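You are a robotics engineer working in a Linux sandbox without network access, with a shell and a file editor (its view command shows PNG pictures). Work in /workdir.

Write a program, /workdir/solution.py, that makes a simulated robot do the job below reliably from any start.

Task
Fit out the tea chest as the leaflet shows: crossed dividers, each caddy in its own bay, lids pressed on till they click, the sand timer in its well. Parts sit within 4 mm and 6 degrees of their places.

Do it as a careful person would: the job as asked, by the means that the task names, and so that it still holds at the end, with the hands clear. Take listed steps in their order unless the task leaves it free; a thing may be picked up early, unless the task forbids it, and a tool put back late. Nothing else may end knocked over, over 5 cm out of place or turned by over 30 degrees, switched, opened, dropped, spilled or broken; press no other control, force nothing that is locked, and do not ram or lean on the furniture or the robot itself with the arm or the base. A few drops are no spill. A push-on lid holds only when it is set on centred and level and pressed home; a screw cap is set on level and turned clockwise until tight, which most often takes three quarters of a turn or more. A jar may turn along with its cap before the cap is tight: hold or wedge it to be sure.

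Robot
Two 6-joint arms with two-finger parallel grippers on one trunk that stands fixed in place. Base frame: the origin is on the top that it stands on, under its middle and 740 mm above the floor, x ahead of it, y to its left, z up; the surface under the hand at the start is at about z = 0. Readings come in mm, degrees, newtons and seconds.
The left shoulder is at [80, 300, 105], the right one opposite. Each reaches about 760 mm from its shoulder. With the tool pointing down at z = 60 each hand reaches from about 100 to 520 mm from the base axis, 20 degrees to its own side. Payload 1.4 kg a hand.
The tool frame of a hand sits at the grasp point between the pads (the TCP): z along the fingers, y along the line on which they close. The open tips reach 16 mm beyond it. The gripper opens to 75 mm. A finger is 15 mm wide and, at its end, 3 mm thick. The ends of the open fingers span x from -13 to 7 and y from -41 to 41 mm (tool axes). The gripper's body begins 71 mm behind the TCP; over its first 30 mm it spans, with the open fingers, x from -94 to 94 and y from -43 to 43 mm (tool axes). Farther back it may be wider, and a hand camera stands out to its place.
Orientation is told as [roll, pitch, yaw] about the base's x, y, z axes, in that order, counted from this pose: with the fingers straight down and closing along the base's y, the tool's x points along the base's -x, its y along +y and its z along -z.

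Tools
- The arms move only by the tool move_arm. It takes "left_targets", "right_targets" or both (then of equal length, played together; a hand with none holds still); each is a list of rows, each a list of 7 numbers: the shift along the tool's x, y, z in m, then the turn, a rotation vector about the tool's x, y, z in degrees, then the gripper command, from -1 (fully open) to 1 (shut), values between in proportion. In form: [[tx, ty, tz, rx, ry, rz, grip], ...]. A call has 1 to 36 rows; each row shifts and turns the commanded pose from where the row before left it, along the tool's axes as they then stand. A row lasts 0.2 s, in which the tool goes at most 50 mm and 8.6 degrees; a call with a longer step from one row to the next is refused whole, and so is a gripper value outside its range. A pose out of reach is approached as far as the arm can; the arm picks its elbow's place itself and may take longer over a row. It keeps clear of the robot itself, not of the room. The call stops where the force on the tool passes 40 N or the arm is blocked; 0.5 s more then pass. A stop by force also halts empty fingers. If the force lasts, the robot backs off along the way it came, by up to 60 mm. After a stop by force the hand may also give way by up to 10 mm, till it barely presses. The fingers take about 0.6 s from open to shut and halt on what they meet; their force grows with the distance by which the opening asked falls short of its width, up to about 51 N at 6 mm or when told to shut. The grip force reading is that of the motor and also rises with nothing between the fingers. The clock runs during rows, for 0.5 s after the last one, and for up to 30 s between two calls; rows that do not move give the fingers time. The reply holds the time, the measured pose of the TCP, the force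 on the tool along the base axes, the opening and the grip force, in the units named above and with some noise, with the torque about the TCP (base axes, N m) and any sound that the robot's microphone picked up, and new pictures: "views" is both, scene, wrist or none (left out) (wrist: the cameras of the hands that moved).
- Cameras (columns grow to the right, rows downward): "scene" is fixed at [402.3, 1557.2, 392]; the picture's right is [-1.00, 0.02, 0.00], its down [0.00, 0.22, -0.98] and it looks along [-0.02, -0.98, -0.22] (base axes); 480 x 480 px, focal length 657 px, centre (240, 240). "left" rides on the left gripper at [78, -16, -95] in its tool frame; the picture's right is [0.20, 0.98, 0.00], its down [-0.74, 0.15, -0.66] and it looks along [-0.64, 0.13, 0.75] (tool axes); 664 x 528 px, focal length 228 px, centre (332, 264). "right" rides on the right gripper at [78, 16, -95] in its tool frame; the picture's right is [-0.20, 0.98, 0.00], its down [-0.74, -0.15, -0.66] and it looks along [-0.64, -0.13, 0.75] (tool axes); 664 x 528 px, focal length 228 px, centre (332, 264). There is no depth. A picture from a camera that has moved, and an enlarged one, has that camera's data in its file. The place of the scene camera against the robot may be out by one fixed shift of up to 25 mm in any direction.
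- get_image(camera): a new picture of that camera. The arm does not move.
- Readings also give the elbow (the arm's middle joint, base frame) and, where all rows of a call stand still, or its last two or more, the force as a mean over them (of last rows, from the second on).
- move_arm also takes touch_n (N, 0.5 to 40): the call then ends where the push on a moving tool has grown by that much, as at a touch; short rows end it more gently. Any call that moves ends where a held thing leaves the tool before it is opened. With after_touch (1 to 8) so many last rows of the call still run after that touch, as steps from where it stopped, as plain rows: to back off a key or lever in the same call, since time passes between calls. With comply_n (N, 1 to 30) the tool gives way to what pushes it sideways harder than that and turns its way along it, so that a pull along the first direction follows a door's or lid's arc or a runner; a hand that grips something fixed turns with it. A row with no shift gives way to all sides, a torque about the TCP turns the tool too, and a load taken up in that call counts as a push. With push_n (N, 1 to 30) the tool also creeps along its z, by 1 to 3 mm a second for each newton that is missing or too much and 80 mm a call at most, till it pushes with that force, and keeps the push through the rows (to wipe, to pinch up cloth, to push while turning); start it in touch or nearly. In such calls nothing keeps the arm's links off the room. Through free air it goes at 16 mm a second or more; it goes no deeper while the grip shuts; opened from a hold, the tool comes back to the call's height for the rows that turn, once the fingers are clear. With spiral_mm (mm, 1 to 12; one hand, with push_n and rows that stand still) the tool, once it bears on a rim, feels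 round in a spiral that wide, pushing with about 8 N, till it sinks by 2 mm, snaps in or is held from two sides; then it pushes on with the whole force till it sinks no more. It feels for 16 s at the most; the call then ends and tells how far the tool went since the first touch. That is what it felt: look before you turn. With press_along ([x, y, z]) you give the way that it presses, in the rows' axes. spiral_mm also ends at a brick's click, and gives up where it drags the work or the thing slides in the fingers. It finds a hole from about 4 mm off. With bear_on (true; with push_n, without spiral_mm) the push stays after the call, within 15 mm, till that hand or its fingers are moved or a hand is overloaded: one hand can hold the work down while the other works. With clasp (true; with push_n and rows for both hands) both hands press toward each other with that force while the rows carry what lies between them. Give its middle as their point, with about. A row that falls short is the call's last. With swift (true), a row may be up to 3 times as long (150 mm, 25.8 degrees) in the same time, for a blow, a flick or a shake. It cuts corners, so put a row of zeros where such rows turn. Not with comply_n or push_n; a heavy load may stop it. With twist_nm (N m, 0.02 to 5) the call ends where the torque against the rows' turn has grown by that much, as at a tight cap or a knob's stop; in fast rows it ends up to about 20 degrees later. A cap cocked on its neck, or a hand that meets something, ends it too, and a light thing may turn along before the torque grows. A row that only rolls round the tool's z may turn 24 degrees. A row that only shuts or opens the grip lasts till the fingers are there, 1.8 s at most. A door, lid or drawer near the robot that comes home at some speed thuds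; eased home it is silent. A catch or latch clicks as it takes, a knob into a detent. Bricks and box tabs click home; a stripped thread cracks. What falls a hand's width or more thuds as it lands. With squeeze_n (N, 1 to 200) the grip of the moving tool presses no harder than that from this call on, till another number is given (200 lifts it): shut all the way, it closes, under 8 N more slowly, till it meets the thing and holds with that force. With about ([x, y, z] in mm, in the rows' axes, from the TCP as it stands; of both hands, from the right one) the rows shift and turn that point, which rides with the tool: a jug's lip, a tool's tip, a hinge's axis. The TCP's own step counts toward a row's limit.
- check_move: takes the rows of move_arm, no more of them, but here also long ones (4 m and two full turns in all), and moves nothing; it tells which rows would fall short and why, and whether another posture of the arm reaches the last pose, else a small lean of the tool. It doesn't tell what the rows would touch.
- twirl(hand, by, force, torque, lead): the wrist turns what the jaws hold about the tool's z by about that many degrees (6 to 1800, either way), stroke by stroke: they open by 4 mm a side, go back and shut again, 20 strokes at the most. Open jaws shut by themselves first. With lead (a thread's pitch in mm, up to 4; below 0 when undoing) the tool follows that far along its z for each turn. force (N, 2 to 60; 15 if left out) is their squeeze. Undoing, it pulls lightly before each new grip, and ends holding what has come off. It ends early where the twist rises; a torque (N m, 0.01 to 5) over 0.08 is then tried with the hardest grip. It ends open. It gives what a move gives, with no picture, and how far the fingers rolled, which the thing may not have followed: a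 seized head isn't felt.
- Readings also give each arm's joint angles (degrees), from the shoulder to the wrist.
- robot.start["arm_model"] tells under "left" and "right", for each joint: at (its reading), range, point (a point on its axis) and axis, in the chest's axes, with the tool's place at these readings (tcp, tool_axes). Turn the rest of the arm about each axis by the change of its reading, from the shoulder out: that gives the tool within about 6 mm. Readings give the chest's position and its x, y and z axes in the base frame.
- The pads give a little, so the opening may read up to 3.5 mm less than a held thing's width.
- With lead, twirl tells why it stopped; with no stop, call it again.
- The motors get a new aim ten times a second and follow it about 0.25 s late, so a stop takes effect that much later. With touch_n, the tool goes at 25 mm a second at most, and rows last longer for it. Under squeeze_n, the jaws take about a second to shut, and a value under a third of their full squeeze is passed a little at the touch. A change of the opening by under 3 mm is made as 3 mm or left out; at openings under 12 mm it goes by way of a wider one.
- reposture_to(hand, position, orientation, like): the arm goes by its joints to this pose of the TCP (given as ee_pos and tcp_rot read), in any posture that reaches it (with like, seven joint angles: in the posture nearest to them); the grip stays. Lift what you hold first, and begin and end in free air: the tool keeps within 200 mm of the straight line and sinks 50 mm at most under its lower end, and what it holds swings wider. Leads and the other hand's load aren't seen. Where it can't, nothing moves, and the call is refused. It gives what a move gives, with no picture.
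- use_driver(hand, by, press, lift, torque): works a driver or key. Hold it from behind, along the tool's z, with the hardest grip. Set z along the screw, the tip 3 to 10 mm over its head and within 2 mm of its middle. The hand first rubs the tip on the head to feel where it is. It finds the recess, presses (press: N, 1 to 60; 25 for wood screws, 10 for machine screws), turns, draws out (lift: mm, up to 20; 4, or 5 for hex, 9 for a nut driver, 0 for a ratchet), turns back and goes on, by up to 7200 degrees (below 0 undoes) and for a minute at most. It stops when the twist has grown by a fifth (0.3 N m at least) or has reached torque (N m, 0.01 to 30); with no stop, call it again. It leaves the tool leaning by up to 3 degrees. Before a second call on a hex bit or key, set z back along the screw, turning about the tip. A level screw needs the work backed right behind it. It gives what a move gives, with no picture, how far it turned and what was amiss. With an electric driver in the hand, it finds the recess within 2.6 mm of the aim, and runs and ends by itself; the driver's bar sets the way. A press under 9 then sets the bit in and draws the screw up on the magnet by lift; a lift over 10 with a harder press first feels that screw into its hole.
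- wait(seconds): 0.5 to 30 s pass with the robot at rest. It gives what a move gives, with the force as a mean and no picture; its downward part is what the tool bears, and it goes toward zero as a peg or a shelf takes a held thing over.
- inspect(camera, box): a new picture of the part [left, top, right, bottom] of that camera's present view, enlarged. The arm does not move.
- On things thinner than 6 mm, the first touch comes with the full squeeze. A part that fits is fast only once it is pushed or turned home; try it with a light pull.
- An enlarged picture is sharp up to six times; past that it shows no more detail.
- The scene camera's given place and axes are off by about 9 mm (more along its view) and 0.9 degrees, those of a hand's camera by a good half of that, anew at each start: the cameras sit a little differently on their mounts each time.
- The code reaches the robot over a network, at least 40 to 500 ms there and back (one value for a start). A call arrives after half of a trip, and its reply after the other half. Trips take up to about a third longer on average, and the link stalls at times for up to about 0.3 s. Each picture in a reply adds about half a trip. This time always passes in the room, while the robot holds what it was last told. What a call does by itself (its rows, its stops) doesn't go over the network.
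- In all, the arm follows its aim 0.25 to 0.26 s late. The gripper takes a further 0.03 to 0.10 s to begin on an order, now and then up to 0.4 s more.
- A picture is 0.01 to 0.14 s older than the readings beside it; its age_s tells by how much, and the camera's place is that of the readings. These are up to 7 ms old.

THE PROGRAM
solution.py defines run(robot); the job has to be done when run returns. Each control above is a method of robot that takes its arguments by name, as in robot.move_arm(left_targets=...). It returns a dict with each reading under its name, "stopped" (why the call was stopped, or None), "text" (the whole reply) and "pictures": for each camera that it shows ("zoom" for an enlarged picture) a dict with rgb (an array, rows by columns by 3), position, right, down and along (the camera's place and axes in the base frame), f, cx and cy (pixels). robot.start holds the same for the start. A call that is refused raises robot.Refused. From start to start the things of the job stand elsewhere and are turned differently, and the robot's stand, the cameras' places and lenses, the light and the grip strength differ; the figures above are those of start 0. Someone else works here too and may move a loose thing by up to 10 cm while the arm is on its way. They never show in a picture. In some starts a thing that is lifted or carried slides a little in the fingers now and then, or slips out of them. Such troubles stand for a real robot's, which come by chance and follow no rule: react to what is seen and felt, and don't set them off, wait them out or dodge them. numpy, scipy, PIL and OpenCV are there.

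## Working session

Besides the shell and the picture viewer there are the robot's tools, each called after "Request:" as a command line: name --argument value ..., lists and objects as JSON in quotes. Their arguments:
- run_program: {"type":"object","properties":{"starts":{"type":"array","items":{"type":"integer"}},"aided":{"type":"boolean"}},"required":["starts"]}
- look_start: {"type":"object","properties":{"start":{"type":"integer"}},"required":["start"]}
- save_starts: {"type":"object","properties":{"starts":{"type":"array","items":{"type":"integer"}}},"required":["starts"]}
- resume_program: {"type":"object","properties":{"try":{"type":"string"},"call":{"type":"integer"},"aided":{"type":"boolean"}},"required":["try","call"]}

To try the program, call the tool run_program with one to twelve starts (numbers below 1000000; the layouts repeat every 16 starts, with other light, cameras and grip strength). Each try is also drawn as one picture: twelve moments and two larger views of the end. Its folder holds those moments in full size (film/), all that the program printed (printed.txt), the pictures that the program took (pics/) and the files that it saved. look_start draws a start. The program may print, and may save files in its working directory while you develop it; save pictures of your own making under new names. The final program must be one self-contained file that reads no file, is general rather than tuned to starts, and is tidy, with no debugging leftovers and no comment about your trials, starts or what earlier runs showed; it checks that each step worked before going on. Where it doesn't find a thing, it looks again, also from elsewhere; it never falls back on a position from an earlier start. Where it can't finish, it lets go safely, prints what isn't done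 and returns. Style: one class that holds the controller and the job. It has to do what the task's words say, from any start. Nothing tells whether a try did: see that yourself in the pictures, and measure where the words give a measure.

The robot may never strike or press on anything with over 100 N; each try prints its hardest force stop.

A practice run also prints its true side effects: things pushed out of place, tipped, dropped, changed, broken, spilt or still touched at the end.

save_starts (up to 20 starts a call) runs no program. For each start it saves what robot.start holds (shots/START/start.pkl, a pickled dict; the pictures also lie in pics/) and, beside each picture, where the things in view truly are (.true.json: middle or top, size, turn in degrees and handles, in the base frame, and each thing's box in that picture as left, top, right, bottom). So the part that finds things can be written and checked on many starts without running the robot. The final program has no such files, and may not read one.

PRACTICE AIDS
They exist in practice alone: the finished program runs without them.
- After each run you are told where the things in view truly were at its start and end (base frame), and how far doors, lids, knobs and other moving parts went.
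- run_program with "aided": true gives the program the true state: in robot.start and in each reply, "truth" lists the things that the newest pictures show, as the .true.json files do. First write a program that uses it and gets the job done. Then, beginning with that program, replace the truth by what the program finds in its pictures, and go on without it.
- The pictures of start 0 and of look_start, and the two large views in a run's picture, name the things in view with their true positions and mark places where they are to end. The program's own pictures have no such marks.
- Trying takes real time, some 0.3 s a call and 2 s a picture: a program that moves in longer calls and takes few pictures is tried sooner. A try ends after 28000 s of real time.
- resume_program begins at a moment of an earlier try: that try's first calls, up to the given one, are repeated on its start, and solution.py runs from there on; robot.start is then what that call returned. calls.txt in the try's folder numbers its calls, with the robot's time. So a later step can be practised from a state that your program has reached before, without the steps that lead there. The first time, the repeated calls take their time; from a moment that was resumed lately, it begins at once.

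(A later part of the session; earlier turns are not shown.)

```bash
cd /workdir && cat src/c_vision.py; cat build.py ed.py dev.py
```

```text
# ---------------------------------------------------------------------------- pictures

TABLE_RGB = np.array([88.0, 104.5, 123.0])
ANY = (-999, 999)
PAINTS = {  # ranges of hue, saturation and value once the table has been scaled to TABLE_RGB
    "table": [((203, 221), (0.2, 0.37), ANY)],
    "mahogany": [((-12, 20), (0.17, 2), ANY)],
    "walnut": [((2, 27), (0.1, 0.5), ANY)],
    "wood": [((27, 56), (0.13, 0.62), ANY)],
    "red": [((-28, 5), (0.3, 2), ANY)],
    "green": [((105, 185), (0.2, 2), ANY)],
    "blue": [((205, 240), (0.41, 2), ANY)],
    "yellow": [((35, 64), (0.3, 2), ANY)],
    "brass": [((35, 64), (0.3, 2), ANY), ((18, 40), (0.68, 2), ANY)],
    "paper": [(ANY, (-1, 0.16), (70, 999))],
    "ink": [((-40, 65), (0.14, 2), ANY)],
    "black": [(ANY, (-1, 0.24), (-99, 70))],
    "glass": [],
}


def table_gains(picture):
    """The gains that bring the blue table, which fills most of the picture's top, to TABLE_RGB."""
    pixels = cv2.blur(picture["rgb"], (5, 5))[:200:4, 100:-100:4].reshape(-1, 3) + 1.0
    blueness = pixels[:, 2] / pixels[:, 0]
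    table = np.abs(blueness / np.percentile(blueness, 80) - 1) < 0.05
    return TABLE_RGB / np.median(pixels[table], axis=0)


def make_view(picture, gains):
    rgb = (picture["rgb"] * gains).astype(np.float32)
    hsv = cv2.cvtColor(cv2.GaussianBlur(rgb, (0, 0), 0.8), cv2.COLOR_RGB2HSV)
    hsv[..., 0] = (hsv[..., 0] + 60) % 360 - 60
    return SimpleNamespace(rgb=rgb.astype(np.float16), hsv=hsv.astype(np.float16), masks={}, focal=picture["f"],
                           centre=np.array([picture["cx"], picture["cy"]]) - 0.5, size=np.array(rgb.shape[1::-1]))


def mask(view, colour):
    """How much each pixel has that colour, from 0 to 255."""
    if colour not in view.masks:
        hsv, share = view.hsv.astype(np.float32), np.zeros(view.rgb.shape[:2], np.float32)
        for ranges in PAINTS[colour]:
            low, high = np.array(ranges, np.float32).T
            inside = np.minimum(hsv - low, high - hsv) / np.array([6, 0.08, 20], np.float32)
            share = np.maximum(share, np.clip(inside + 0.5, 0, 1).prod(2))
        view.masks[colour] = (255 * share).astype(np.uint8)
    return view.masks[colour]


def alike_in_colour(shape, other):
    return PAINTS[shape.solids[0].colour][0] == PAINTS[other.solids[0].colour][0]


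def pixels_of(view, points):
    local = (points - view.camera[:3, 3]) @ view.camera[:3, :3]
    return view.focal * local[..., :2] / np.maximum(local[..., 2:], 1.0) + view.centre


def rays_of(view, pixels):
    return np.c_[(pixels - view.centre) / view.focal, np.ones(len(pixels))] @ view.camera[:3, :3].T


def read(image, pixels):
    """The image's values at pixels (rows x columns x 2)."""
    return cv2.remap(image.astype(np.float32), np.clip(pixels, -9, 9999).astype(np.float32), None,
                     cv2.INTER_LINEAR, borderMode=cv2.BORDER_REPLICATE)


def painted(view, colour, pixels):
    """How much these pixels have that colour, from 0 to 1."""
    return read(mask(view, colour), pixels) / 255


def in_frame(view, pixels):
    return ((pixels > 3) & (pixels < view.size - 4)).all(-1)


def in_sight(view, points, screens):
    """Which points lie in the picture and not behind one of the screens (shapes with poses)."""
    clear = in_frame(view, pixels_of(view, points))
    eye = view.camera[:3, 3]
    rays = points - eye
    for shape, pose in screens:
        middle = moved(pose, [shape.middle])[0] - eye
        along = np.clip(rays @ middle / (rays ** 2).sum(1), 0, 1)
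        near = clear & (norm(rays * along[:, None] - middle, axis=1) < shape.radius + 2)
        if near.any():
            entries = cast(shape, moved(inv(pose), [eye])[0], rays[near] @ pose[:3, :3], grown=1.2)
            clear[near] = entries.min(0) > 1
    return clear


def facing_edges(view, shape, pose):
    """The edge pieces that the shape itself does not hide.

    inward points into the shape where a piece is on its outline and is zero elsewhere.
    """
    eye = moved(inv(pose), [view.camera[:3, 3]])[0]
    edges = [shape.edges]
    for (radius, foot, top), side in product(shape.drums, (-1, 1)):
        if norm(eye[:2]) > radius:
            angle = np.arctan2(eye[Y], eye[X]) + side * np.arccos(radius / norm(eye[:2]))
            x, y = radius * np.cos(angle), radius * np.sin(angle)
            edges.append(line((x, y, foot), (x, y, top), pitch=3))
    edges = np.vstack(edges)
    edges = edges[cast(shape, eye, edges[:, :3] - eye, grown=-0.25).min(0) > 1]
    rays = edges[:, :3] - eye
    across = np.cross(rays, edges[:, 3:6])
    across /= norm(across, axis=1, keepdims=True) + 1e-9
    one, other = (cast(shape, eye, rays + 0.45 * side * across) for side in (1, -1))
    side = np.isfinite(one.min(0)) * 1.0 - np.isfinite(other.min(0))
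    colours = np.array([part.colour for part in shape.solids])[np.minimum(one, other).argmin(0)]
    keep = (side != 0) | (edges[:, 6] > 0)
    edges = moved_edges(pose, edges[keep])
    return SimpleNamespace(points=edges[:, :3], runs=edges[:, 3:6], side=side[keep],
                           inward=(across * side[:, None])[keep] @ pose[:3, :3].T,
                           colours=colours[keep])


def subset(edges, keep):
    return SimpleNamespace(**{key: value[keep] for key, value in vars(edges).items()})


def colour_scores(view, shape, pose, shifts, screens):
    """For each shift: how well the colours change at the outline. Also the part of it in sight."""
    edges = facing_edges(view, shape, pose)
    edges = subset(edges, (edges.side != 0) & (edges.colours != "glass"))
    clear = in_sight(view, edges.points, screens)
    scores = np.zeros(len(shifts))
    for colour, depth in product(set(edges.colours[clear]), (0.7, 1.6)):
        part = subset(edges, clear & (edges.colours == colour))
        inner, outer = (pixels_of(view, part.points + way * shape.band * part.inward + shifts[:, None])
                        for way in (depth, -depth))
        apart = 0.7 * (1 - painted(view, colour, outer)) + 0.3 * painted(view, "table", outer)
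        scores += (painted(view, colour, inner) * apart * in_frame(view, inner)).sum(1) / 2
    return scores / max(clear.sum(), 1), clear.sum() / max(len(clear), 1)


def table_shifts(reach, pitch):
    steps = np.arange(-reach, reach + 0.1, pitch)
    return np.stack(grid(steps, steps, [0.0]), -1)


def blobs(view, shape):
    """Points at which a patch of the shape's first colour could be that shape's first solid."""
    part = shape.solids[0]
    patches = (mask(view, part.colour) > 127).astype(np.uint8)
    patches = cv2.morphologyEx(patches, cv2.MORPH_OPEN, np.ones((3, 3), np.uint8))
    _, _, stats, middles = cv2.connectedComponentsWithStats(patches)
    rays = rays_of(view, middles[1:])
    depth = (shape.patch[Z] - view.camera[Z, 3]) / np.minimum(rays[:, Z], -1e-3)
    area = stats[1:, cv2.CC_STAT_AREA] * (depth / view.focal) ** 2 / norm(rays, axis=1)
    share = area / np.prod(np.sort(np.ptp(part.corners, axis=0))[1:])
    likely = (share > 0.1) & (share < 4) & (depth > 0) & (depth * norm(rays, axis=1) < 750)
    return (view.camera[:3, 3] + rays * depth[:, None])[likely]


def end_for_end(shape, pose):
    return pose @ shift(z=shape.height) @ turn(Y, 180)


def mark_faces(shape, pose, cameras):
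    """Whether the mark of the lower end is turned so that a camera can see it."""
    _, marks, _, (low, high) = shape.mark
    rays = (inv(pose) @ cameras)[..., :3, 3] - marks[:, :3].mean(0)
    cosine = rays[..., Z] / norm(rays, axis=-1)
    return (low < cosine) & (cosine < high)


def mark_score(view, shape, pose, screens):
    """1 where the mark of the lower end shows as in that pose, -1 where it lacks, 0 if hidden."""
    colour, marks, least, _ = shape.mark
    points = moved(pose, marks[:, :3])
    share = painted(view, colour, pixels_of(view, points)[None]).mean()
    seen = mark_faces(shape, pose, view.camera) and in_sight(view, points, screens).mean() > 0.9
    return seen * np.clip((share - least) / 0.2, -1, 1)


def right_way_up(view, shape, pose, screens):
    """Above zero if the shape's ends show as in that pose, below zero if the other way round."""
    if not shape.mark:
        return 1.0
    return mark_score(view, shape, pose, screens) - mark_score(view, shape, end_for_end(shape, pose), screens)


def along_ray(view, point):
    """A frame at the point whose x leads away from the camera."""
    ray = point - view.camera[:3, 3]
    return shift(*point) @ turn(Z, bearing(ray)) @ turn(Y, np.degrees(np.arcsin(-ray[Z] / norm(ray))))


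def edge_peaks(view, edges, pixels, runs, normals, span, count=5):
    """The offsets (px) and strengths (0 to 1) of the clearest steps in colour across each piece."""
    offsets = np.arange(-span - 3, span + 3.1, 0.5)
    taps = (pixels[:, None, None] + offsets[:, None, None] * normals[:, None, None]
            + np.linspace(-0.35, 0.35, 5)[:, None] * runs[:, None, None]).reshape(len(pixels), -1, 2)
    profile = read(view.rgb, taps).reshape(len(pixels), -1, 5, 3).mean(2)
    slope = 2 * norm(ndimage.gaussian_filter1d(profile, 2.0, axis=1, order=1), axis=2)
    strength = slope / (slope + 1.5 + 0.03 * profile.mean(2))
    for colour in set(edges.colours[edges.side != 0]):
        rows = (edges.colours == colour) & (edges.side != 0)
        share = painted(view, colour, taps[rows]).reshape(rows.sum(), -1, 5).mean(2)
        rise = 9 * ndimage.gaussian_filter1d(share, 3.0, axis=1, order=1) * edges.side[rows, None]
        strength[rows] *= 1 + 0.7 * np.clip(rise, -1, 1)
    before, here, after = slope[:, 5:-7], slope[:, 6:-6], slope[:, 7:-5]
    strength = strength[:, 6:-6] * ((here > before) & (here >= after)) / 1.7
    places = offsets[6:-6] + np.clip(
        0.25 * (before - after) / np.minimum(before - 2 * here + after, -1e-6), -0.5, 0.5)
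    best = np.argsort(-strength, axis=1)[:, :count]
    return np.take_along_axis(places, best, 1), np.take_along_axis(strength, best, 1)


def best_step(rates, places, strengths, noise, starts, span):
    """The step (in units of its spread) that lays most edge pieces onto peaks."""
    def agree(steps, width):
        misses = places - (steps @ rates.T)[..., None]
        votes = strengths * np.exp(-0.5 * (misses / width[:, None]) ** 2)
        chosen = votes.argmax(2)[..., None]
        return (np.take_along_axis(values, chosen, 2)[..., 0] for values in (misses, votes))

    steps = starts
    for wide, kept in zip(span * np.array([0.2, 0.14, 0.1, 0.06, 0.03, 0, 0, 0]),
                          (60, 40, 30, 20, 20, 10, 3, 1)):
        width = np.maximum(wide, 1.5 * noise)
        misses, votes = agree(steps, width)
        order = np.argsort(0.004 * (steps ** 2).sum(1) - votes.mean(1))[:kept]
        steps, misses, votes = steps[order], misses[order], votes[order]
        weights = votes / width ** 2
        firmness = (rates.T * weights[:, None]) @ rates
        pull = (weights * misses) @ rates - steps
        steps = steps + np.linalg.solve(firmness + np.eye(6), pull[..., None])[..., 0]
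    return steps[0], firmness[0], np.clip(votes[0] / 0.3, 0, 1).mean()


def match(view, shape, pose, pivot, spread, screens):
    """Fits the shape's edges to the picture, or gives None if too few are in sight.

    The pose may be off by about spread (three shifts, three turns) in the axes of the pivot.
    """
    spread, step, anchor = np.array(spread, float), np.zeros(6), inv(pose) @ pivot
    for scatter in (1.0, 0.25, 0.0):
        axes = pivot @ to_pose(step * spread)
        edges = facing_edges(view, shape, axes @ inv(anchor))
        runs = (pixels_of(view, edges.points + edges.runs / 2)
                - pixels_of(view, edges.points - edges.runs / 2))
        clear = in_sight(view, edges.points, screens) & (norm(runs, axis=1) > 0.3)
        if clear.sum() < 12:
            return None
        edges, runs = subset(edges, clear), runs[clear]
        pixels = pixels_of(view, edges.points)
        normals = np.c_[-runs[:, 1], runs[:, 0]] / norm(runs, axis=1, keepdims=True)
        nudged = moved(axes @ to_pose(np.diag(spread) / 100) @ inv(axes), edges.points)
        rates = 100 * ((pixels_of(view, nudged) - pixels) * normals).sum(2).T
        span = int(np.clip(3 * scatter * np.percentile(norm(rates, axis=1), 85), 4, 60))
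        places, strengths = edge_peaks(view, edges, pixels, runs, normals, span)
        noise = np.hypot(0.45, 0.12 * view.focal / norm(edges.points - view.camera[:3, 3], axis=1))
        starts = np.random.default_rng(0).normal(size=(1 + int(1200 * scatter), 6))
        starts *= scatter * np.linspace(0, 1.6, len(starts))[:, None] ** 0.5
        step, firmness, quality = best_step(rates, places + (rates @ step)[:, None], strengths,
                                            noise, step + starts, span)
    return SimpleNamespace(pose=pivot @ to_pose(step * spread) @ inv(anchor), anchor=anchor,
                           firmness=firmness / np.outer(spread, spread), quality=quality,
                           surprise=norm(step), share=clear.mean(), edges=edges)


def find_leaflet(views, chest, direction):
    """The pose beyond the chest at which the leaflet's eight drawings show best, and how well."""
    across, up, margin = grid(np.add.outer((-150, -50, 50, 150), (-20, 15)).ravel(), (60, 188), (-45, 50))
    ink, paper = (np.c_[across, 0.473 * way - 96, 0.881 * way + 2] for way in (up, up + margin))
    results = []
    for yaw in np.arange(direction - 180, direction, 4):
        poses = shift(*chest) @ turn(Z, yaw) @ shift(*grid(range(-300, 301, 12), range(180, 560, 10)))
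        scores = np.zeros(len(poses))
        for view in views:
            dark, light = (pixels_of(view, moved(poses, spots)) for spots in (ink, paper))
            scores += (painted(view, "ink", dark) * painted(view, "paper", light)
                       * in_frame(view, dark) * in_frame(view, light)).mean(1) / len(views)
        results.append((poses[scores.argmax()], scores.max()))
    return max(results, key=lambda result: result[1])


def wall_frames(pose, angles):
    """Frames on a caddy's wall at these angles from its front; their x points outwards."""
    return pose @ turn(Z, angles - 90) @ shift(25.4)


def squareness(frames, cameras):
    """How squarely each camera (rows) faces the wall at each of its frames (columns), from 0 to 1."""
    rays = cameras[:, None, :3, 3] - frames[:, :3, 3]
    return np.clip(2 * (rays * frames[:, :3, X]).sum(-1) / norm(rays, axis=-1) - 0.3, 0, 1)


def label_steps(view, pose, screens):
    """For each degree that a caddy may be turned from the pose: the step from paint to white at an
    end of its label, or -1 where neither end would be in sight."""
    results = []
    for end in LABEL_ENDS:
        frames = wall_frames(pose, np.arange(360) + end)
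        points = moved(frames, [(0, 0, z) for z in (68, 66.5, *np.arange(48.5, 63, 1.5))])
        facing = abs(wrapped(bearing(view.camera[:3, 3] - points[:, 0]) - heading(frames))) < 67
        clear = facing & in_sight(view, points.reshape(-1, 3), screens).reshape(360, -1).all(1)
        white = np.log(read(view.rgb, pixels_of(view, points)).min(2) + 5)
        slope = -3.8 * np.sign(end) * ndimage.gaussian_filter1d(white, 1.5, axis=0, order=1, mode="wrap")
        steps = np.percentile(slope[:, 2:], 15, axis=1) - np.maximum(slope[:, :2].mean(1), 0)
        results.append(np.where(ndimage.minimum_filter1d(clear, 5, mode="wrap"), np.maximum(steps, 0), -1))
    return np.max(results, axis=0)
import sys,glob
s='\n\n'.join(open(f).read().rstrip('\n')+'\n' for f in sorted(glob.glob('src/*.py')))
open('fit.py','w').write(s)
for f in sys.argv[1:]: s+='\n\n'+(open(f).read() if f.endswith('.py') else f)
open('solution.py','w').write(s)
def sub(f,a,b,cnt=1):
    s=open(f).read();assert a in s,(f,a);open(f,'w').write(s.replace(a,b,cnt))
def between(f,a,b,new):
    s=open(f).read();i=s.index(a);j=s.index(b,i) if b else len(s);open(f,'w').write(s[:i]+new+s[j:])
A,B,C,D='src/a_geometry.py','src/b_shapes.py','src/c_vision.py','src/d_fitter.py'
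import pickle, time
class Rec:
    def __init__(s,robot):
        s.r=robot;s.start=robot.start;s.Refused=robot.Refused;s.f=open('rec.pkl','wb');s.n=0;s.tag=None
        s.put('start',{},robot.start)
    def put(s,name,k,o):
        o=dict(o);o['pictures']={c:{a:b for a,b in p.items() if a!='rgb'} for c,p in o.get('pictures',{}).items()}
        pickle.dump(dict(n=s.n,name=name,args=k,out=o,tag=s.tag),s.f);s.f.flush();s.n+=1
    def __getattr__(s,name):
        def f(**k):
            o=getattr(s.r,name)(**k);s.put(name,k,o);return o
        return f
np.set_printoptions(suppress=True,linewidth=200,precision=2)
def true_places(T):
    out={};lids=0
    for t in T:
        n=t['name'];P=shift(*t['centre'][:2],t['foot_top_z'][0])@turn(Z,t['yaw'])
        k={'tea chest':'chest','divider stand':'stand','caddy lid':'lid','tea caddy':'caddy'}.get(n,n)
        if k=='chest':P=P@shift(-22.5)
        if k=='stand':P=P@turn(Z,90)
        out.setdefault(k,[]).append(P)
    return out
class Dev(TeaChestFitter):
    def __init__(s,robot):
        super().__init__(robot);s.logf=open('log.txt','w');s.fitf=open('fits.pkl','wb');s.t0=time.process_time()
    def note(s,*a):
        print(f'[{s.robot.n} {time.process_time()-s.t0:.0f}s]',*[f'{x:.2f}' if isinstance(x,(float,np.floating)) else x for x in a],file=s.logf,flush=True)
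    def err(s,name,P):
        k='lid' if name in LIDS else 'caddy' if name in CADDIES else name
        c=true_places(s.robot.truths).get(k)
        if not c: return None
        T=min(c,key=lambda T:norm(T[:3,3]-P[:3,3]));return np.r_[P[:3,3]-T[:3,3],wrapped(heading(P)-heading(T))].round(1)
    def twist(s,name):
        return s.offset(name)[5]-s.err(name,s.places[name])[3]+s.err('chest',s.places['chest'])[3]
    def report(s,name,R):
        R=sorted(R,key=lambda f:-f.belief);E=[s.err(name,f.pose) for f in R]
        bad=[(f,e) for f,e in zip(R,E) if e is None or norm(e[:2])>20 or(not s.shapes[name].drums and abs(e[3])>10)]
        R and s.note('find',name,len(R),*[f'| b{f.belief:.2f} q{f.quality:.2f} c{f.colour:.2f} {e}' for f,e in list(zip(R,E))[:1]+bad[:1]])
    verbose=False
    def fit(s,view,name,pose,pivot,spread):
        f=super().fit(view,name,pose,pivot,spread)
        if s.verbose:
            pickle.dump(dict(n=getattr(view,'n',s.robot.n),name=name,pose=pose,pivot=pivot,spread=spread,camera=view.camera,mount=s.arm.mount,gains=s.arm.gains,opening=s.opening(),places=s.places,load=s.load,hold=s.hold,out=f.pose,quality=f.quality,arm=s.arm.name),s.fitf);s.fitf.flush()
            s.note(' fit',name,f'q{f.quality:.2f} c{f.colour:.2f} sh{f.share:.2f}',to_step(inv(pivot)@f.pose@inv(pose)@pivot).round(1))
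            if not hasattr(view,'im'): view.im=np.clip(view.rgb*1.4,0,255).astype('u1')[...,::-1].copy();view.n=s.robot.n
            if f.share:
                for a in pixels_of(view,f.edges.points): cv2.circle(view.im,(int(a[0]+.5),int(a[1]+.5)),1,(0,255,0) if name!=s.load else (255,0,255),-1)
            cv2.imwrite(f'o{view.n:04d}.jpg',view.im)
        return f
    def send(s,aims,**k):
        r=super().send(aims,**k)
        x={a:b for a,b in s.reply.items() if a not in s.robot.start and 'mean force' not in a and 'joints allow' not in a and 'stopped' not in a}
        if x or (s.reply['stopped'] and 'as much as was asked' not in s.reply['stopped']): s.note('REPLY',s.reply['stopped'],x)
        return r
    def reaches(s,tool):
        r=super().reaches(tool)
        if not r: s.note('unreachable',joints_at(s.arm,tool).round())
        return r
    def survey(s):
        super().survey();s.verbose=True
        s.note('misfit',s.misfit);s.note('errors',*s.arm.errors);s.note('chest',s.err('chest',s.places['chest']),'leaflet',s.err('leaflet',s.places['leaflet']))
class Rec2(Rec):
    truths=()
    def put(s,name,k,o):
        T=list(o.get('truth',[]));s.truths=T+[t for t in s.truths if not any(t['name']==u['name'] and norm(np.subtract(t['centre'],u['centre'])[:2])<25 for u in T)];super().put(name,k,o)
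def run(robot):
    import traceback
    d=Dev(Rec2(robot))
    try: d.run()
    except Exception as e: d.note('CRASH',traceback.format_exc()[-700:])
    d.note('END',len(d.done),d.reply['clock'])
```

```bash
cd /workdir && sed -n 1,420p src/d_fitter.py
```

```text
# ---------------------------------------------------------------------------- the job

JOINT_RANGE = np.array([[-140, -85, 20, -86, -86, -116], [140, 115, 170, 87, 86, 116]])
JOINT_LAG = np.array([0.05, 0.25, 0.1, 0.45, 0.4, 0.35])
SWINGS = np.array([-70, 115])
LOOKOUT = np.array([0.0, -30, 100, 85, 0, 0])
# An arm's errors, by rows: the joints' offsets, their sag per metre of lever, their play;
# the tool's drift and the foot's lean; the tool's place on the wrist.
USUAL_ERRORS = np.array([[0] * 6, [0, 1, 0, 5, 5, 0], [-0.1, -0.04, -0.02, -0.02, -0.07, -0.04],
                         [0] * 6, [0] * 6])
ERROR_SPREAD = np.array([[0.15, 1, 1, 4, 2.5, 2.5], [0.01, 1.5, 2, 4, 5, 2], [0.1] * 6,
                         [20, 20, 20, 0.5, 0.5, 0.01], [2, 2, 2, 0.3, 0.3, 0.3]])
CAMERA_DOUBT = (0.3, 0.3, 0.3, 0.08, 0.08, 0.08)


def handling(width, heights, depth, tilts, headings=24, symmetry=1, aside=0, leans=(0,), **facts):
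    """How a kind of part is taken and put.

    The fingers meet it at one of the heights, aside from its axis and that deep beyond the
    tool's origin, at these tilts and from so many headings; it may be let go at these leans.
    gap is the opening on the way to it, rise how deep it goes into its seat and steepest the
    hand's greatest tilt for seating it.
    """
    height, tilt, around = grid(heights, tilts, np.arange(headings) * 360 / headings)
    grasps = turn(Z, around) @ shift(aside, 0, height) @ turn(Y, -tilt) @ DOWN @ shift(z=-depth)
    return SimpleNamespace(width=width, grasps=grasps, height=height, tilt=tilt, around=around,
                           dislike=0.08 * abs(tilt - 15), headings=headings, leans=leans,
                           turns=turn(Z, np.arange(symmetry) * 360 / symmetry), **facts)


def righting(width, heights, leans, steepest, squeeze):
    """How a fallen part is taken: best so that the hand can stand it up, else lay it down anew."""
    kind = handling(width, heights, 8, np.arange(-172, 180, 8), leans=leans,
                    gap=width + 13, squeeze=squeeze, rise=0)
    steep = np.interp(abs(kind.tilt), (steepest - 12, steepest, steepest + 4), (0, 5, 40))
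    kind.dislike = (np.maximum(steep, 40 * (kind.height < max(heights) / 2))
                    + 8 * abs(np.sin(np.radians(kind.around))) + np.maximum(abs(kind.tilt) - max(leans) - 25, 0) ** 2 / 10)
    return kind


TILTS = (-36, -24, -12, 0, 8, 15, 22, 30, 37, 44, 50, 56, 62)
HANDLING = {
    **dict.fromkeys(DIVIDERS, handling(6, [28], 8, TILTS[3:-2], headings=2, symmetry=2, aside=19,
                                       gap=32, squeeze=50, rise=43, steepest=50)),
    **dict.fromkeys(CADDIES, handling(50, [66], 8, TILTS, gap=75, squeeze=30, rise=43, steepest=44)),
    **dict.fromkeys(LIDS, handling(16, [21.5], 10, TILTS[:-2], symmetry=24,
                                   gap=40, squeeze=40, rise=7, steepest=30)),
    TIMER: handling(28, [72], 8, TILTS, symmetry=24, gap=55, squeeze=20, rise=25, steepest=37),
}
RIGHTING = {
    **dict.fromkeys(CADDIES, righting(50, [14, 42, 62], (0, -90, 90), steepest=52, squeeze=30)),
    **dict.fromkeys(LIDS, righting(50, [8], (-50, 50, -65, 65, -135, 135), steepest=108, squeeze=30)),
    TIMER: righting(28, [6, 72], (0, -90, 90), steepest=60, squeeze=20),
}
# A seated caddy is turned with the fingertips alone, which fit between its neighbours.
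TURNING = handling(50, [70], 12, TILTS[2:-4], headings=72, aside=-3, gap=60, squeeze=20)
# Poses in which the tips of the shut fingers touch a point.
TOUCHES = handling(0, [0], 16, TILTS[:-4]).grasps
# Poses in which the shut fingers lie flat on a lid's knob, with the hand on its side.
STROKES = np.array([turn(Z, around) @ shift(3, 0, 32) @ turn(Y, -tilt) @ turn(Z, roll) @ DOWN @ shift(2, 0, -8)
                    for around, tilt, roll in product((0, -15, 15, -30, 30), (58, 62, 66, 70), (-90, 90))])
SEATS = {  # in the leaflet's order: what carries each part, and where
    **{name: ("chest", shift(z=CHEST_FLOOR) @ turn(Z, yaw)) for name, yaw in zip(DIVIDERS, (0, 90))},
    **{name: ("chest", shift(x * BAY, y * BAY, CHEST_FLOOR))
       for name, (x, y) in zip(CADDIES, ((-1, 1), (1, 1), (-1, -1), (1, -1)))},
    **{name: (caddy, shift(z=67)) for name, caddy in zip(LIDS, CADDIES)},
    TIMER: ("chest", shift(WELL_X, 0, CHEST_FLOOR)),
}


class Setback(Exception):
    """A step did not work out."""


class Defeat(Exception):
    """The job cannot be finished."""


class Missing(Setback):
    """A thing is not where it was thought to be."""

    def __init__(self, name):
        super().__init__(f"the {name} is not where it was")
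        self.name = name


def make_arm(start, name):
    inward = 1 if name == "right" else -1
    mount = shift(79, 16 * inward, -95)
    mount[:3, :3] = Rotation.from_matrix([[-0.203 * inward, -0.7384, -0.6432],
                                          [0.9792, -0.153 * inward, -0.1332 * inward],
                                          [0, -0.6568, 0.754]]).as_matrix()
    arm = SimpleNamespace(name=name, inward=inward, mount=mount, errors=USUAL_ERRORS, gap=75.0,
                          foot=shift(*start["chest position"]) @ shift(60, -300 * inward),
                          way=np.zeros(6), gains=None, views=[], sights=[])
    arm.home = arm.aim = arm.joints = read_joints(arm, start)
    return arm


def read_joints(arm, reply):
    pose = shift(*reply[f"{arm.name}_ee_pos"])
    pose[:3, :3] = Rotation.from_euler("xyz", reply[f"{arm.name}_tcp_rot"], degrees=True).as_matrix()
    return joints_for(inv(arm.foot) @ pose @ DOWN)


def joint_errors(arm, joints):
    """How far the joints are from their readings. The drift fades as the elbow straightens."""
    offsets, sag, _, base, _ = arm.errors
    bent = np.clip(joints, (-180, -180, 32, -180, -80, -180), (180, 180, 170, 180, 80, 180))
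    drift = np.degrees(inv(jacobian(bent))[..., :3] @ base[:3])
    return offsets + sag * levers(joints) + drift / np.maximum(abs(drift).max(-1, keepdims=True) / 9, 1)


def foot_of(arm):
    return arm.foot @ to_pose(arm.errors[3] * (0, 0, 0, 1, 1, 1))


def tool_at(arm, joints, way=0.0):
    """Where the tool truly is at these readings, after the joints last turned that way."""
    true_joints = joints + joint_errors(arm, joints) + arm.errors[2] * way
    return foot_of(arm) @ link_poses(true_joints)[-1] @ to_pose(arm.errors[4])


def joints_at(arm, tool):
    """The inverse of tool_at."""
    joints = true_joints = joints_for(inv(foot_of(arm)) @ tool @ inv(to_pose(arm.errors[4])))
    for gain in (1, 0.7, 0.85, 1):
        joints = joints + gain * (true_joints - joint_errors(arm, joints) - joints)
    return joints


def slack(arm, joints):
    """How much farther the arm could stretch."""
    bend = (joints + joint_errors(arm, joints))[..., 2] - ELBOW_CRANK
    return (UPPER_ARM + FOREARM) * (1 - np.cos(np.radians(bend / 2)))


def limits(arm, joints):
    """The lowest and highest readings near a posture: a joint that is read amiss meets its stop early."""
    errors = joint_errors(arm, joints)
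    return JOINT_RANGE[0] + np.maximum(-errors - 3, 0), JOINT_RANGE[1] - np.maximum(errors - 3, 0)


def overbend(arm, joints):
    """How far the wrist would be bent beyond its limit."""
    return (joints - limits(arm, joints)[1])[..., 3]


def room(arm, joints):
    """How far the joints are from their limits; below zero also where the arm is too short."""
    low, high = limits(arm, joints)
    return np.minimum(np.minimum(joints - low, high - joints).min(-1), slack(arm, joints) - 1)


def rows_for(arm, aims):
    """The targets that take the arm's aim through these postures."""
    poses = link_poses(np.vstack([arm.aim, *aims]))[-1]
    steps = to_step(inv(poses[:-1]) @ poses[1:]) / (1000, 1000, 1000, 1, 1, 1)
    return {f"{arm.name}_targets": [[*step, 1 - float(arm.gap) / 37.5] for step in steps.tolist()]}


def in_steps(postures, length=35.0, angle=7.0):
    """The way through the postures, in steps of the tool that are about that long at most."""
    steps = []
    for start, end in zip(postures, postures[1:]):
        poses = link_poses(np.linspace(start, end, 11))[-1]
        size = norm(to_step(inv(poses[:-1]) @ poses[1:]).reshape(-1, 2, 3), axis=2) / (length, angle)
        steps += list(np.linspace(start, end, 2 + int(10 * size.max()))[1:])
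    return np.array(steps)


def overlooked(cameras, points):
    """How well a hand camera sees points from above, from 0 to 1, if nothing is in between."""
    x, y, z = np.moveaxis(moved(inv(cameras), points), -1, 0)
    aside = norm(points[:, :2] - cameras[..., None, :2, 3], axis=-1) / cameras[..., None, Z, 3]
    return ((abs(x) < 1.1 * z) & (y > -0.95 * z) & (y < -0.2 * z)) * np.clip(2 - aside, 0.01, 1)


def convincing(found):
    return found.quality > 0.7 and found.share > 0.45


def fallen(pose):
    return lean(pose) > 25


class TeaChestFitter:
    """Does the job with the arm that is nearer to the chest."""

    def __init__(self, robot):
        self.robot, self.reply = robot, robot.start
        self.arms = [make_arm(robot.start, name) for name in ("left", "right")]
        self.shapes, self.places = dict(SHAPES, wall=WALL), {}
        self.lost = {**dict.fromkeys((*CADDIES, "stand", TIMER, *LIDS), np.eye(4)), **IN_STAND}
        self.carriers = dict.fromkeys(DIVIDERS, "stand")
        self.hints, self.dismissed, self.outlooks, self.table = {}, [], [], None
        self.load = self.hold = self.kind = None
        self.done, self.clicked, self.setbacks = set(), set(), dict.fromkeys(SEATS, 0)
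        self.random = np.random.default_rng(0)

    # ------------------------------------------------------------------------ moving

    def tool(self):
        return tool_at(self.arm, self.arm.joints, self.arm.way)

    def posture(self, tool):
        """The readings for a tool pose. Where the wrist is at its end, the hand tips about its lowest part."""
        tip = tool @ (self.hold if self.load else shift(z=12))
        for _ in range(5):
            joints = joints_at(self.arm, tool)
            excess = np.clip(overbend(self.arm, joints), 0, 10)
            pivot = shift(*tip[..., :3, 3].T) @ turn(Z, joints[..., 0])
            tool = pivot @ turn(Y, -excess / 2) @ inv(pivot) @ tool
        return joints

    def send(self, aims, **options):
        """Plays one row for each aim of the joints. Tells whether nothing stopped them."""
        arm = self.arm
        for first in range(0, len(aims), 36):
            part = aims[first:first + 36]
            self.reply = self.robot.move_arm(**rows_for(arm, part), **options)
            if any(word in str(self.reply.get("heard")) for word in ("snap", "click")):
                self.clicked.add(self.load)
            for change in np.diff([arm.aim, *part], axis=0):
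                arm.way = np.clip(arm.way + change / JOINT_LAG, -1, 1)
            arm.joints = read_joints(arm, self.reply)
            arm.aim = arm.joints + JOINT_LAG * arm.way
            if self.reply["stopped"]:
                return False
            if abs(part[-1] - arm.aim).max() > 3:
                break
            if "push_n" not in options:
                arm.aim += 0.35 * (part[-1] - arm.aim)
        return True

    def swing(self, *postures):
        """Turns the joints through the postures as far as they will go. Tells whether they arrived."""
        aims = in_steps([self.arm.aim, *postures, postures[-1]])
        aims = np.clip(aims, *limits(self.arm, aims))
        if not self.send(aims):
            if self.load:
                self.set_gap(0)
                self.check_grip()
            raise Setback("the arm was stopped on its way")
        wanted, reached = link_poses([aims[-1], self.arm.joints])[-1]
        return norm(to_step(inv(wanted) @ reached)) < 15

    def glide(self, tool, pace=15.0, **options):
        """Moves the tool straight to the pose, with the aim ahead by what friction holds back."""
        arm, start = self.arm, self.tool()
        step = to_step(inv(start) @ tool)
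        count = 1 + int(max(norm(step[:3]) / pace, norm(step[3:]) / 5))
        path = self.posture(start @ to_pose(np.linspace(0 * step, step, count + 1)))
        way, aims = arm.way, []
        for before, after in zip(path, path[1:]):
            way = np.clip(way + (after - before) / 0.15, -1, 1)
            aims.append(after + (JOINT_LAG - arm.errors[2]) * way)
        return self.send(aims + aims[-1:], **options)

    def set_gap(self, gap, **options):
        """Opens or shuts the fingers and gives the opening that they reach."""
        self.arm.gap = gap
        self.send([self.arm.aim] * 3, **options)
        return self.opening()

    def opening(self):
        return self.reply[f"{self.arm.name}_opening"]

    def push(self, force, tools):
        """Bears straight down with that force while the tool goes through the poses."""
        arm, tool = self.arm, self.tool()
        aims = arm.aim + self.posture(np.array(tools)) - self.posture(tool)
        self.send(aims, push_n=force, press_along=(-tool[Z, :3]).tolist())

    def lift(self, height):
        self.glide(shift(z=height) @ self.tool(), pace=7)

    def clearance(self, joints, opening, spared=()):
        """The gaps that the fingers and the rest of the arm keep from all that is known."""
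        arm = self.arm
        tool = tool_at(arm, joints)
        links = [foot_of(arm) @ link for link in link_poses(joints + joint_errors(arm, joints))]
        balls = [(tool, [(x, y, -85, 28) for x in (-72, -44, -16) for y in (-25, 25)]
                  + [(-44, 0, -130, 34), (-44, 0, -166, 36), (20, 0, -115, 14), (52, 0, -115, 18),
                     (87, 18 * arm.inward, -108, 19)]),
                 (links[3], [(0, 0, 0, 38), (35, 0, -65, 40), (70, 0, -65, 40)]),
                 (links[2], [(0, 0, z, 35) for z in range(0, 250, 50)])]
        middles = np.concatenate([moved(pose, np.array(rows)[:, :3]) for pose, rows in balls], -2)
        radii = np.array([row[3] for _, rows in balls for row in rows])
        points = np.concatenate([middles, moved(tool, finger_points(opening))], -2)
        gaps = self.gaps(points, spared)
        upper_arm = norm(moved(inv(links[1]), middles[..., :6, :])[..., :2], axis=-1).min(-1) - 85
        return gaps[..., len(radii):].min(-1), np.minimum((gaps[..., :len(radii)] - radii).min(-1), upper_arm)

    def gaps(self, points, spared=(), table=True):
        gaps = [distance(self.shapes[name], pose, points)
                for name, pose in self.places.items() if name not in spared]
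        return np.min(gaps + [points[..., Z]] * table, axis=0)

    def lowest(self, tool):
        """The height of the lowest point of the hand and of its load."""
        points = [finger_points(self.arm.gap), [(100, 0, -95)]]
        if self.load:
            points.append(moved(self.hold, self.shapes[self.load].corners))
        return moved(tool, np.vstack(points))[..., Z].min(-1)

    def way_up(self, joints):
        """Postures that lift the hand over all the parts, as straight as the joints allow."""
        arm, postures = self.arm, [joints]
        tool = tool_at(arm, joints)
        pivot = shift(*tool[:3, 3]) @ turn(Z, joints[0])
        spare = norm(tool[:2, 3] - arm.foot[:2, 3]) - 150
        for rise in range(15, 200, 15):
            if self.lowest(tool_at(arm, postures[-1])) > 118:
                break
            tip, back = grid(range(0, 50, 2), np.unique(np.minimum(range(0, 100, 5), max(spare, -0.8 * rise))))
            options = joints_at(arm, pivot @ shift(-back, 0, rise) @ turn(Y, -tip) @ inv(pivot) @ tool)
            postures.append(options[np.argmin(tip + back - 100 * np.minimum(room(arm, options), 0))])
        return postures

    def route(self, joints):
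        """The way up, across and down to the posture, with the arm drawn in as far as needed."""
        up, down = self.way_up(self.arm.aim), self.way_up(joints)[::-1]
        routes = []
        for fold in (0, 0.15, 0.3, 0.5, 0.75, 1):
            across = [end + fold * (LOOKOUT - end) * (0, 1, 1, 1, 1, 0) for end in (up[-1], down[0])]
            steps = in_steps([up[-1], *across, down[0]])
            gaps = np.minimum(np.minimum(*self.clearance(steps, self.arm.gap)),
                              self.lowest(tool_at(self.arm, steps)) - 90)
            routes.append((np.maximum(25 - gaps, 0).max() + 3 * fold, across))
        return [*up[1:], *min(routes, key=lambda pair: pair[0])[1], *down]

    def travel(self, joints):
        """Goes to the posture, if need be by way of the lookout."""
        if not self.swing(*self.route(joints)):
            self.swing(*self.route(LOOKOUT))
            if not self.swing(*self.route(joints)):
                raise Setback("the arm does not get where it should")

    def stand_off(self, joints):
        """Goes to a high posture and there takes empty fingers out of the camera's way."""
        self.swing(*self.route(joints))
        if not self.load and self.arm.gap < 75:
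            self.set_gap(75)

    def reaches(self, tool):
        """Whether the robot itself sees nothing against taking the hand there."""
        steps = in_steps([self.arm.aim, *self.route(self.posture(shift(z=-3) @ tool))])
        steps = steps[::-(1 + len(steps) // 36)][::-1]
        return "fall short" not in self.robot.check_move(**rows_for(self.arm, steps))["text"]

    # ------------------------------------------------------------------------ looking

    def snap(self):
        return self.robot.get_image(camera=self.arm.name)["pictures"][self.arm.name]

    def look(self, picture=None):
        arm = self.arm
        view = make_view(picture or self.snap(), arm.gains)
        view.joints, view.way = arm.joints, arm.way
        view.hand = hand_shape(self.reply[f"{arm.name}_opening"])
        view.camera = self.tool() @ arm.mount
        return view

    def view_from(self, camera):
        """A stand-in for the picture from that pose, good for its geometry alone."""
        return SimpleNamespace(**{**vars(self.arm.views[0]), "camera": camera})

    def look_at(self, *parts, margin=15.0):
        """An enlarged view of some things (name and pose each)."""
        whole = self.view_from(self.tool() @ self.arm.mount)
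        points = np.vstack([moved(pose, self.shapes[name].corners) for name, pose in parts])
        pixels = pixels_of(whole, np.vstack([points + step for step in margin * np.r_[np.eye(3), -np.eye(3)]]))
        low, high = np.clip([pixels.min(0), pixels.max(0)], 0, whole.size)
        half = whole.size * max(*(high - low) / whole.size, 0.25) / 2
        middle = np.clip((low + high) / 2, half, whole.size - half)
        box = [round(value) for value in (*middle - half, *middle + half)]
        return self.look(self.robot.inspect(camera=self.arm.name, box=box)["pictures"]["zoom"])

    def screens(self, view, name):
        """All that may hide the named thing."""
        tool = view.camera @ inv(self.arm.mount)
        poses = {**self.places, self.load: tool @ self.hold} if self.load else self.places
        return [(view.hand, tool)] + [(self.shapes[other], pose) for other, pose in poses.items()
                                      if other not in (name, "wall", *self.seen_with(name))]

    def outline(self, name):
        shape, known = self.shapes[name], {**self.lost, **self.places}
        for rider in self.seen_with(name):
            shape = joined(shape, self.outline(rider), inv(known[name]) @ known[rider])
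        return shape

    def seen_with(self, name):
        """What counts as part of the thing in pictures: a caddy's lid, or all that a lost thing carries."""
        return self.riders(name) if name in (*CADDIES, *self.lost) else []

    def riders(self, name):
        return [rider for rider, carrier in self.carriers.items() if carrier == name]

    def undermost(self, name):
        """The thing itself if it stands on the table, else what it rests in that does."""
        return self.undermost(self.carriers[name]) if name in self.carriers else name

    def set_place(self, name, pose):
        """Notes a thing's pose; what it carries goes along."""
        known = {**self.lost, **self.places}
        self.places[name] = pose
        self.lost.pop(name, None)
        for rider in self.riders(name):
            self.set_place(rider, pose @ inv(known[name]) @ known[rider])

    def forget(self, name):
        self.lost[name] = self.places.pop(name)
        for rider in self.riders(name):
            self.forget(rider)

    def fit(self, view, name, pose, pivot, spread):
        """Matches the thing in the picture. The result's merit counts both edges and colours."""
        shape, screens = self.outline(name), self.screens(view, name)
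```

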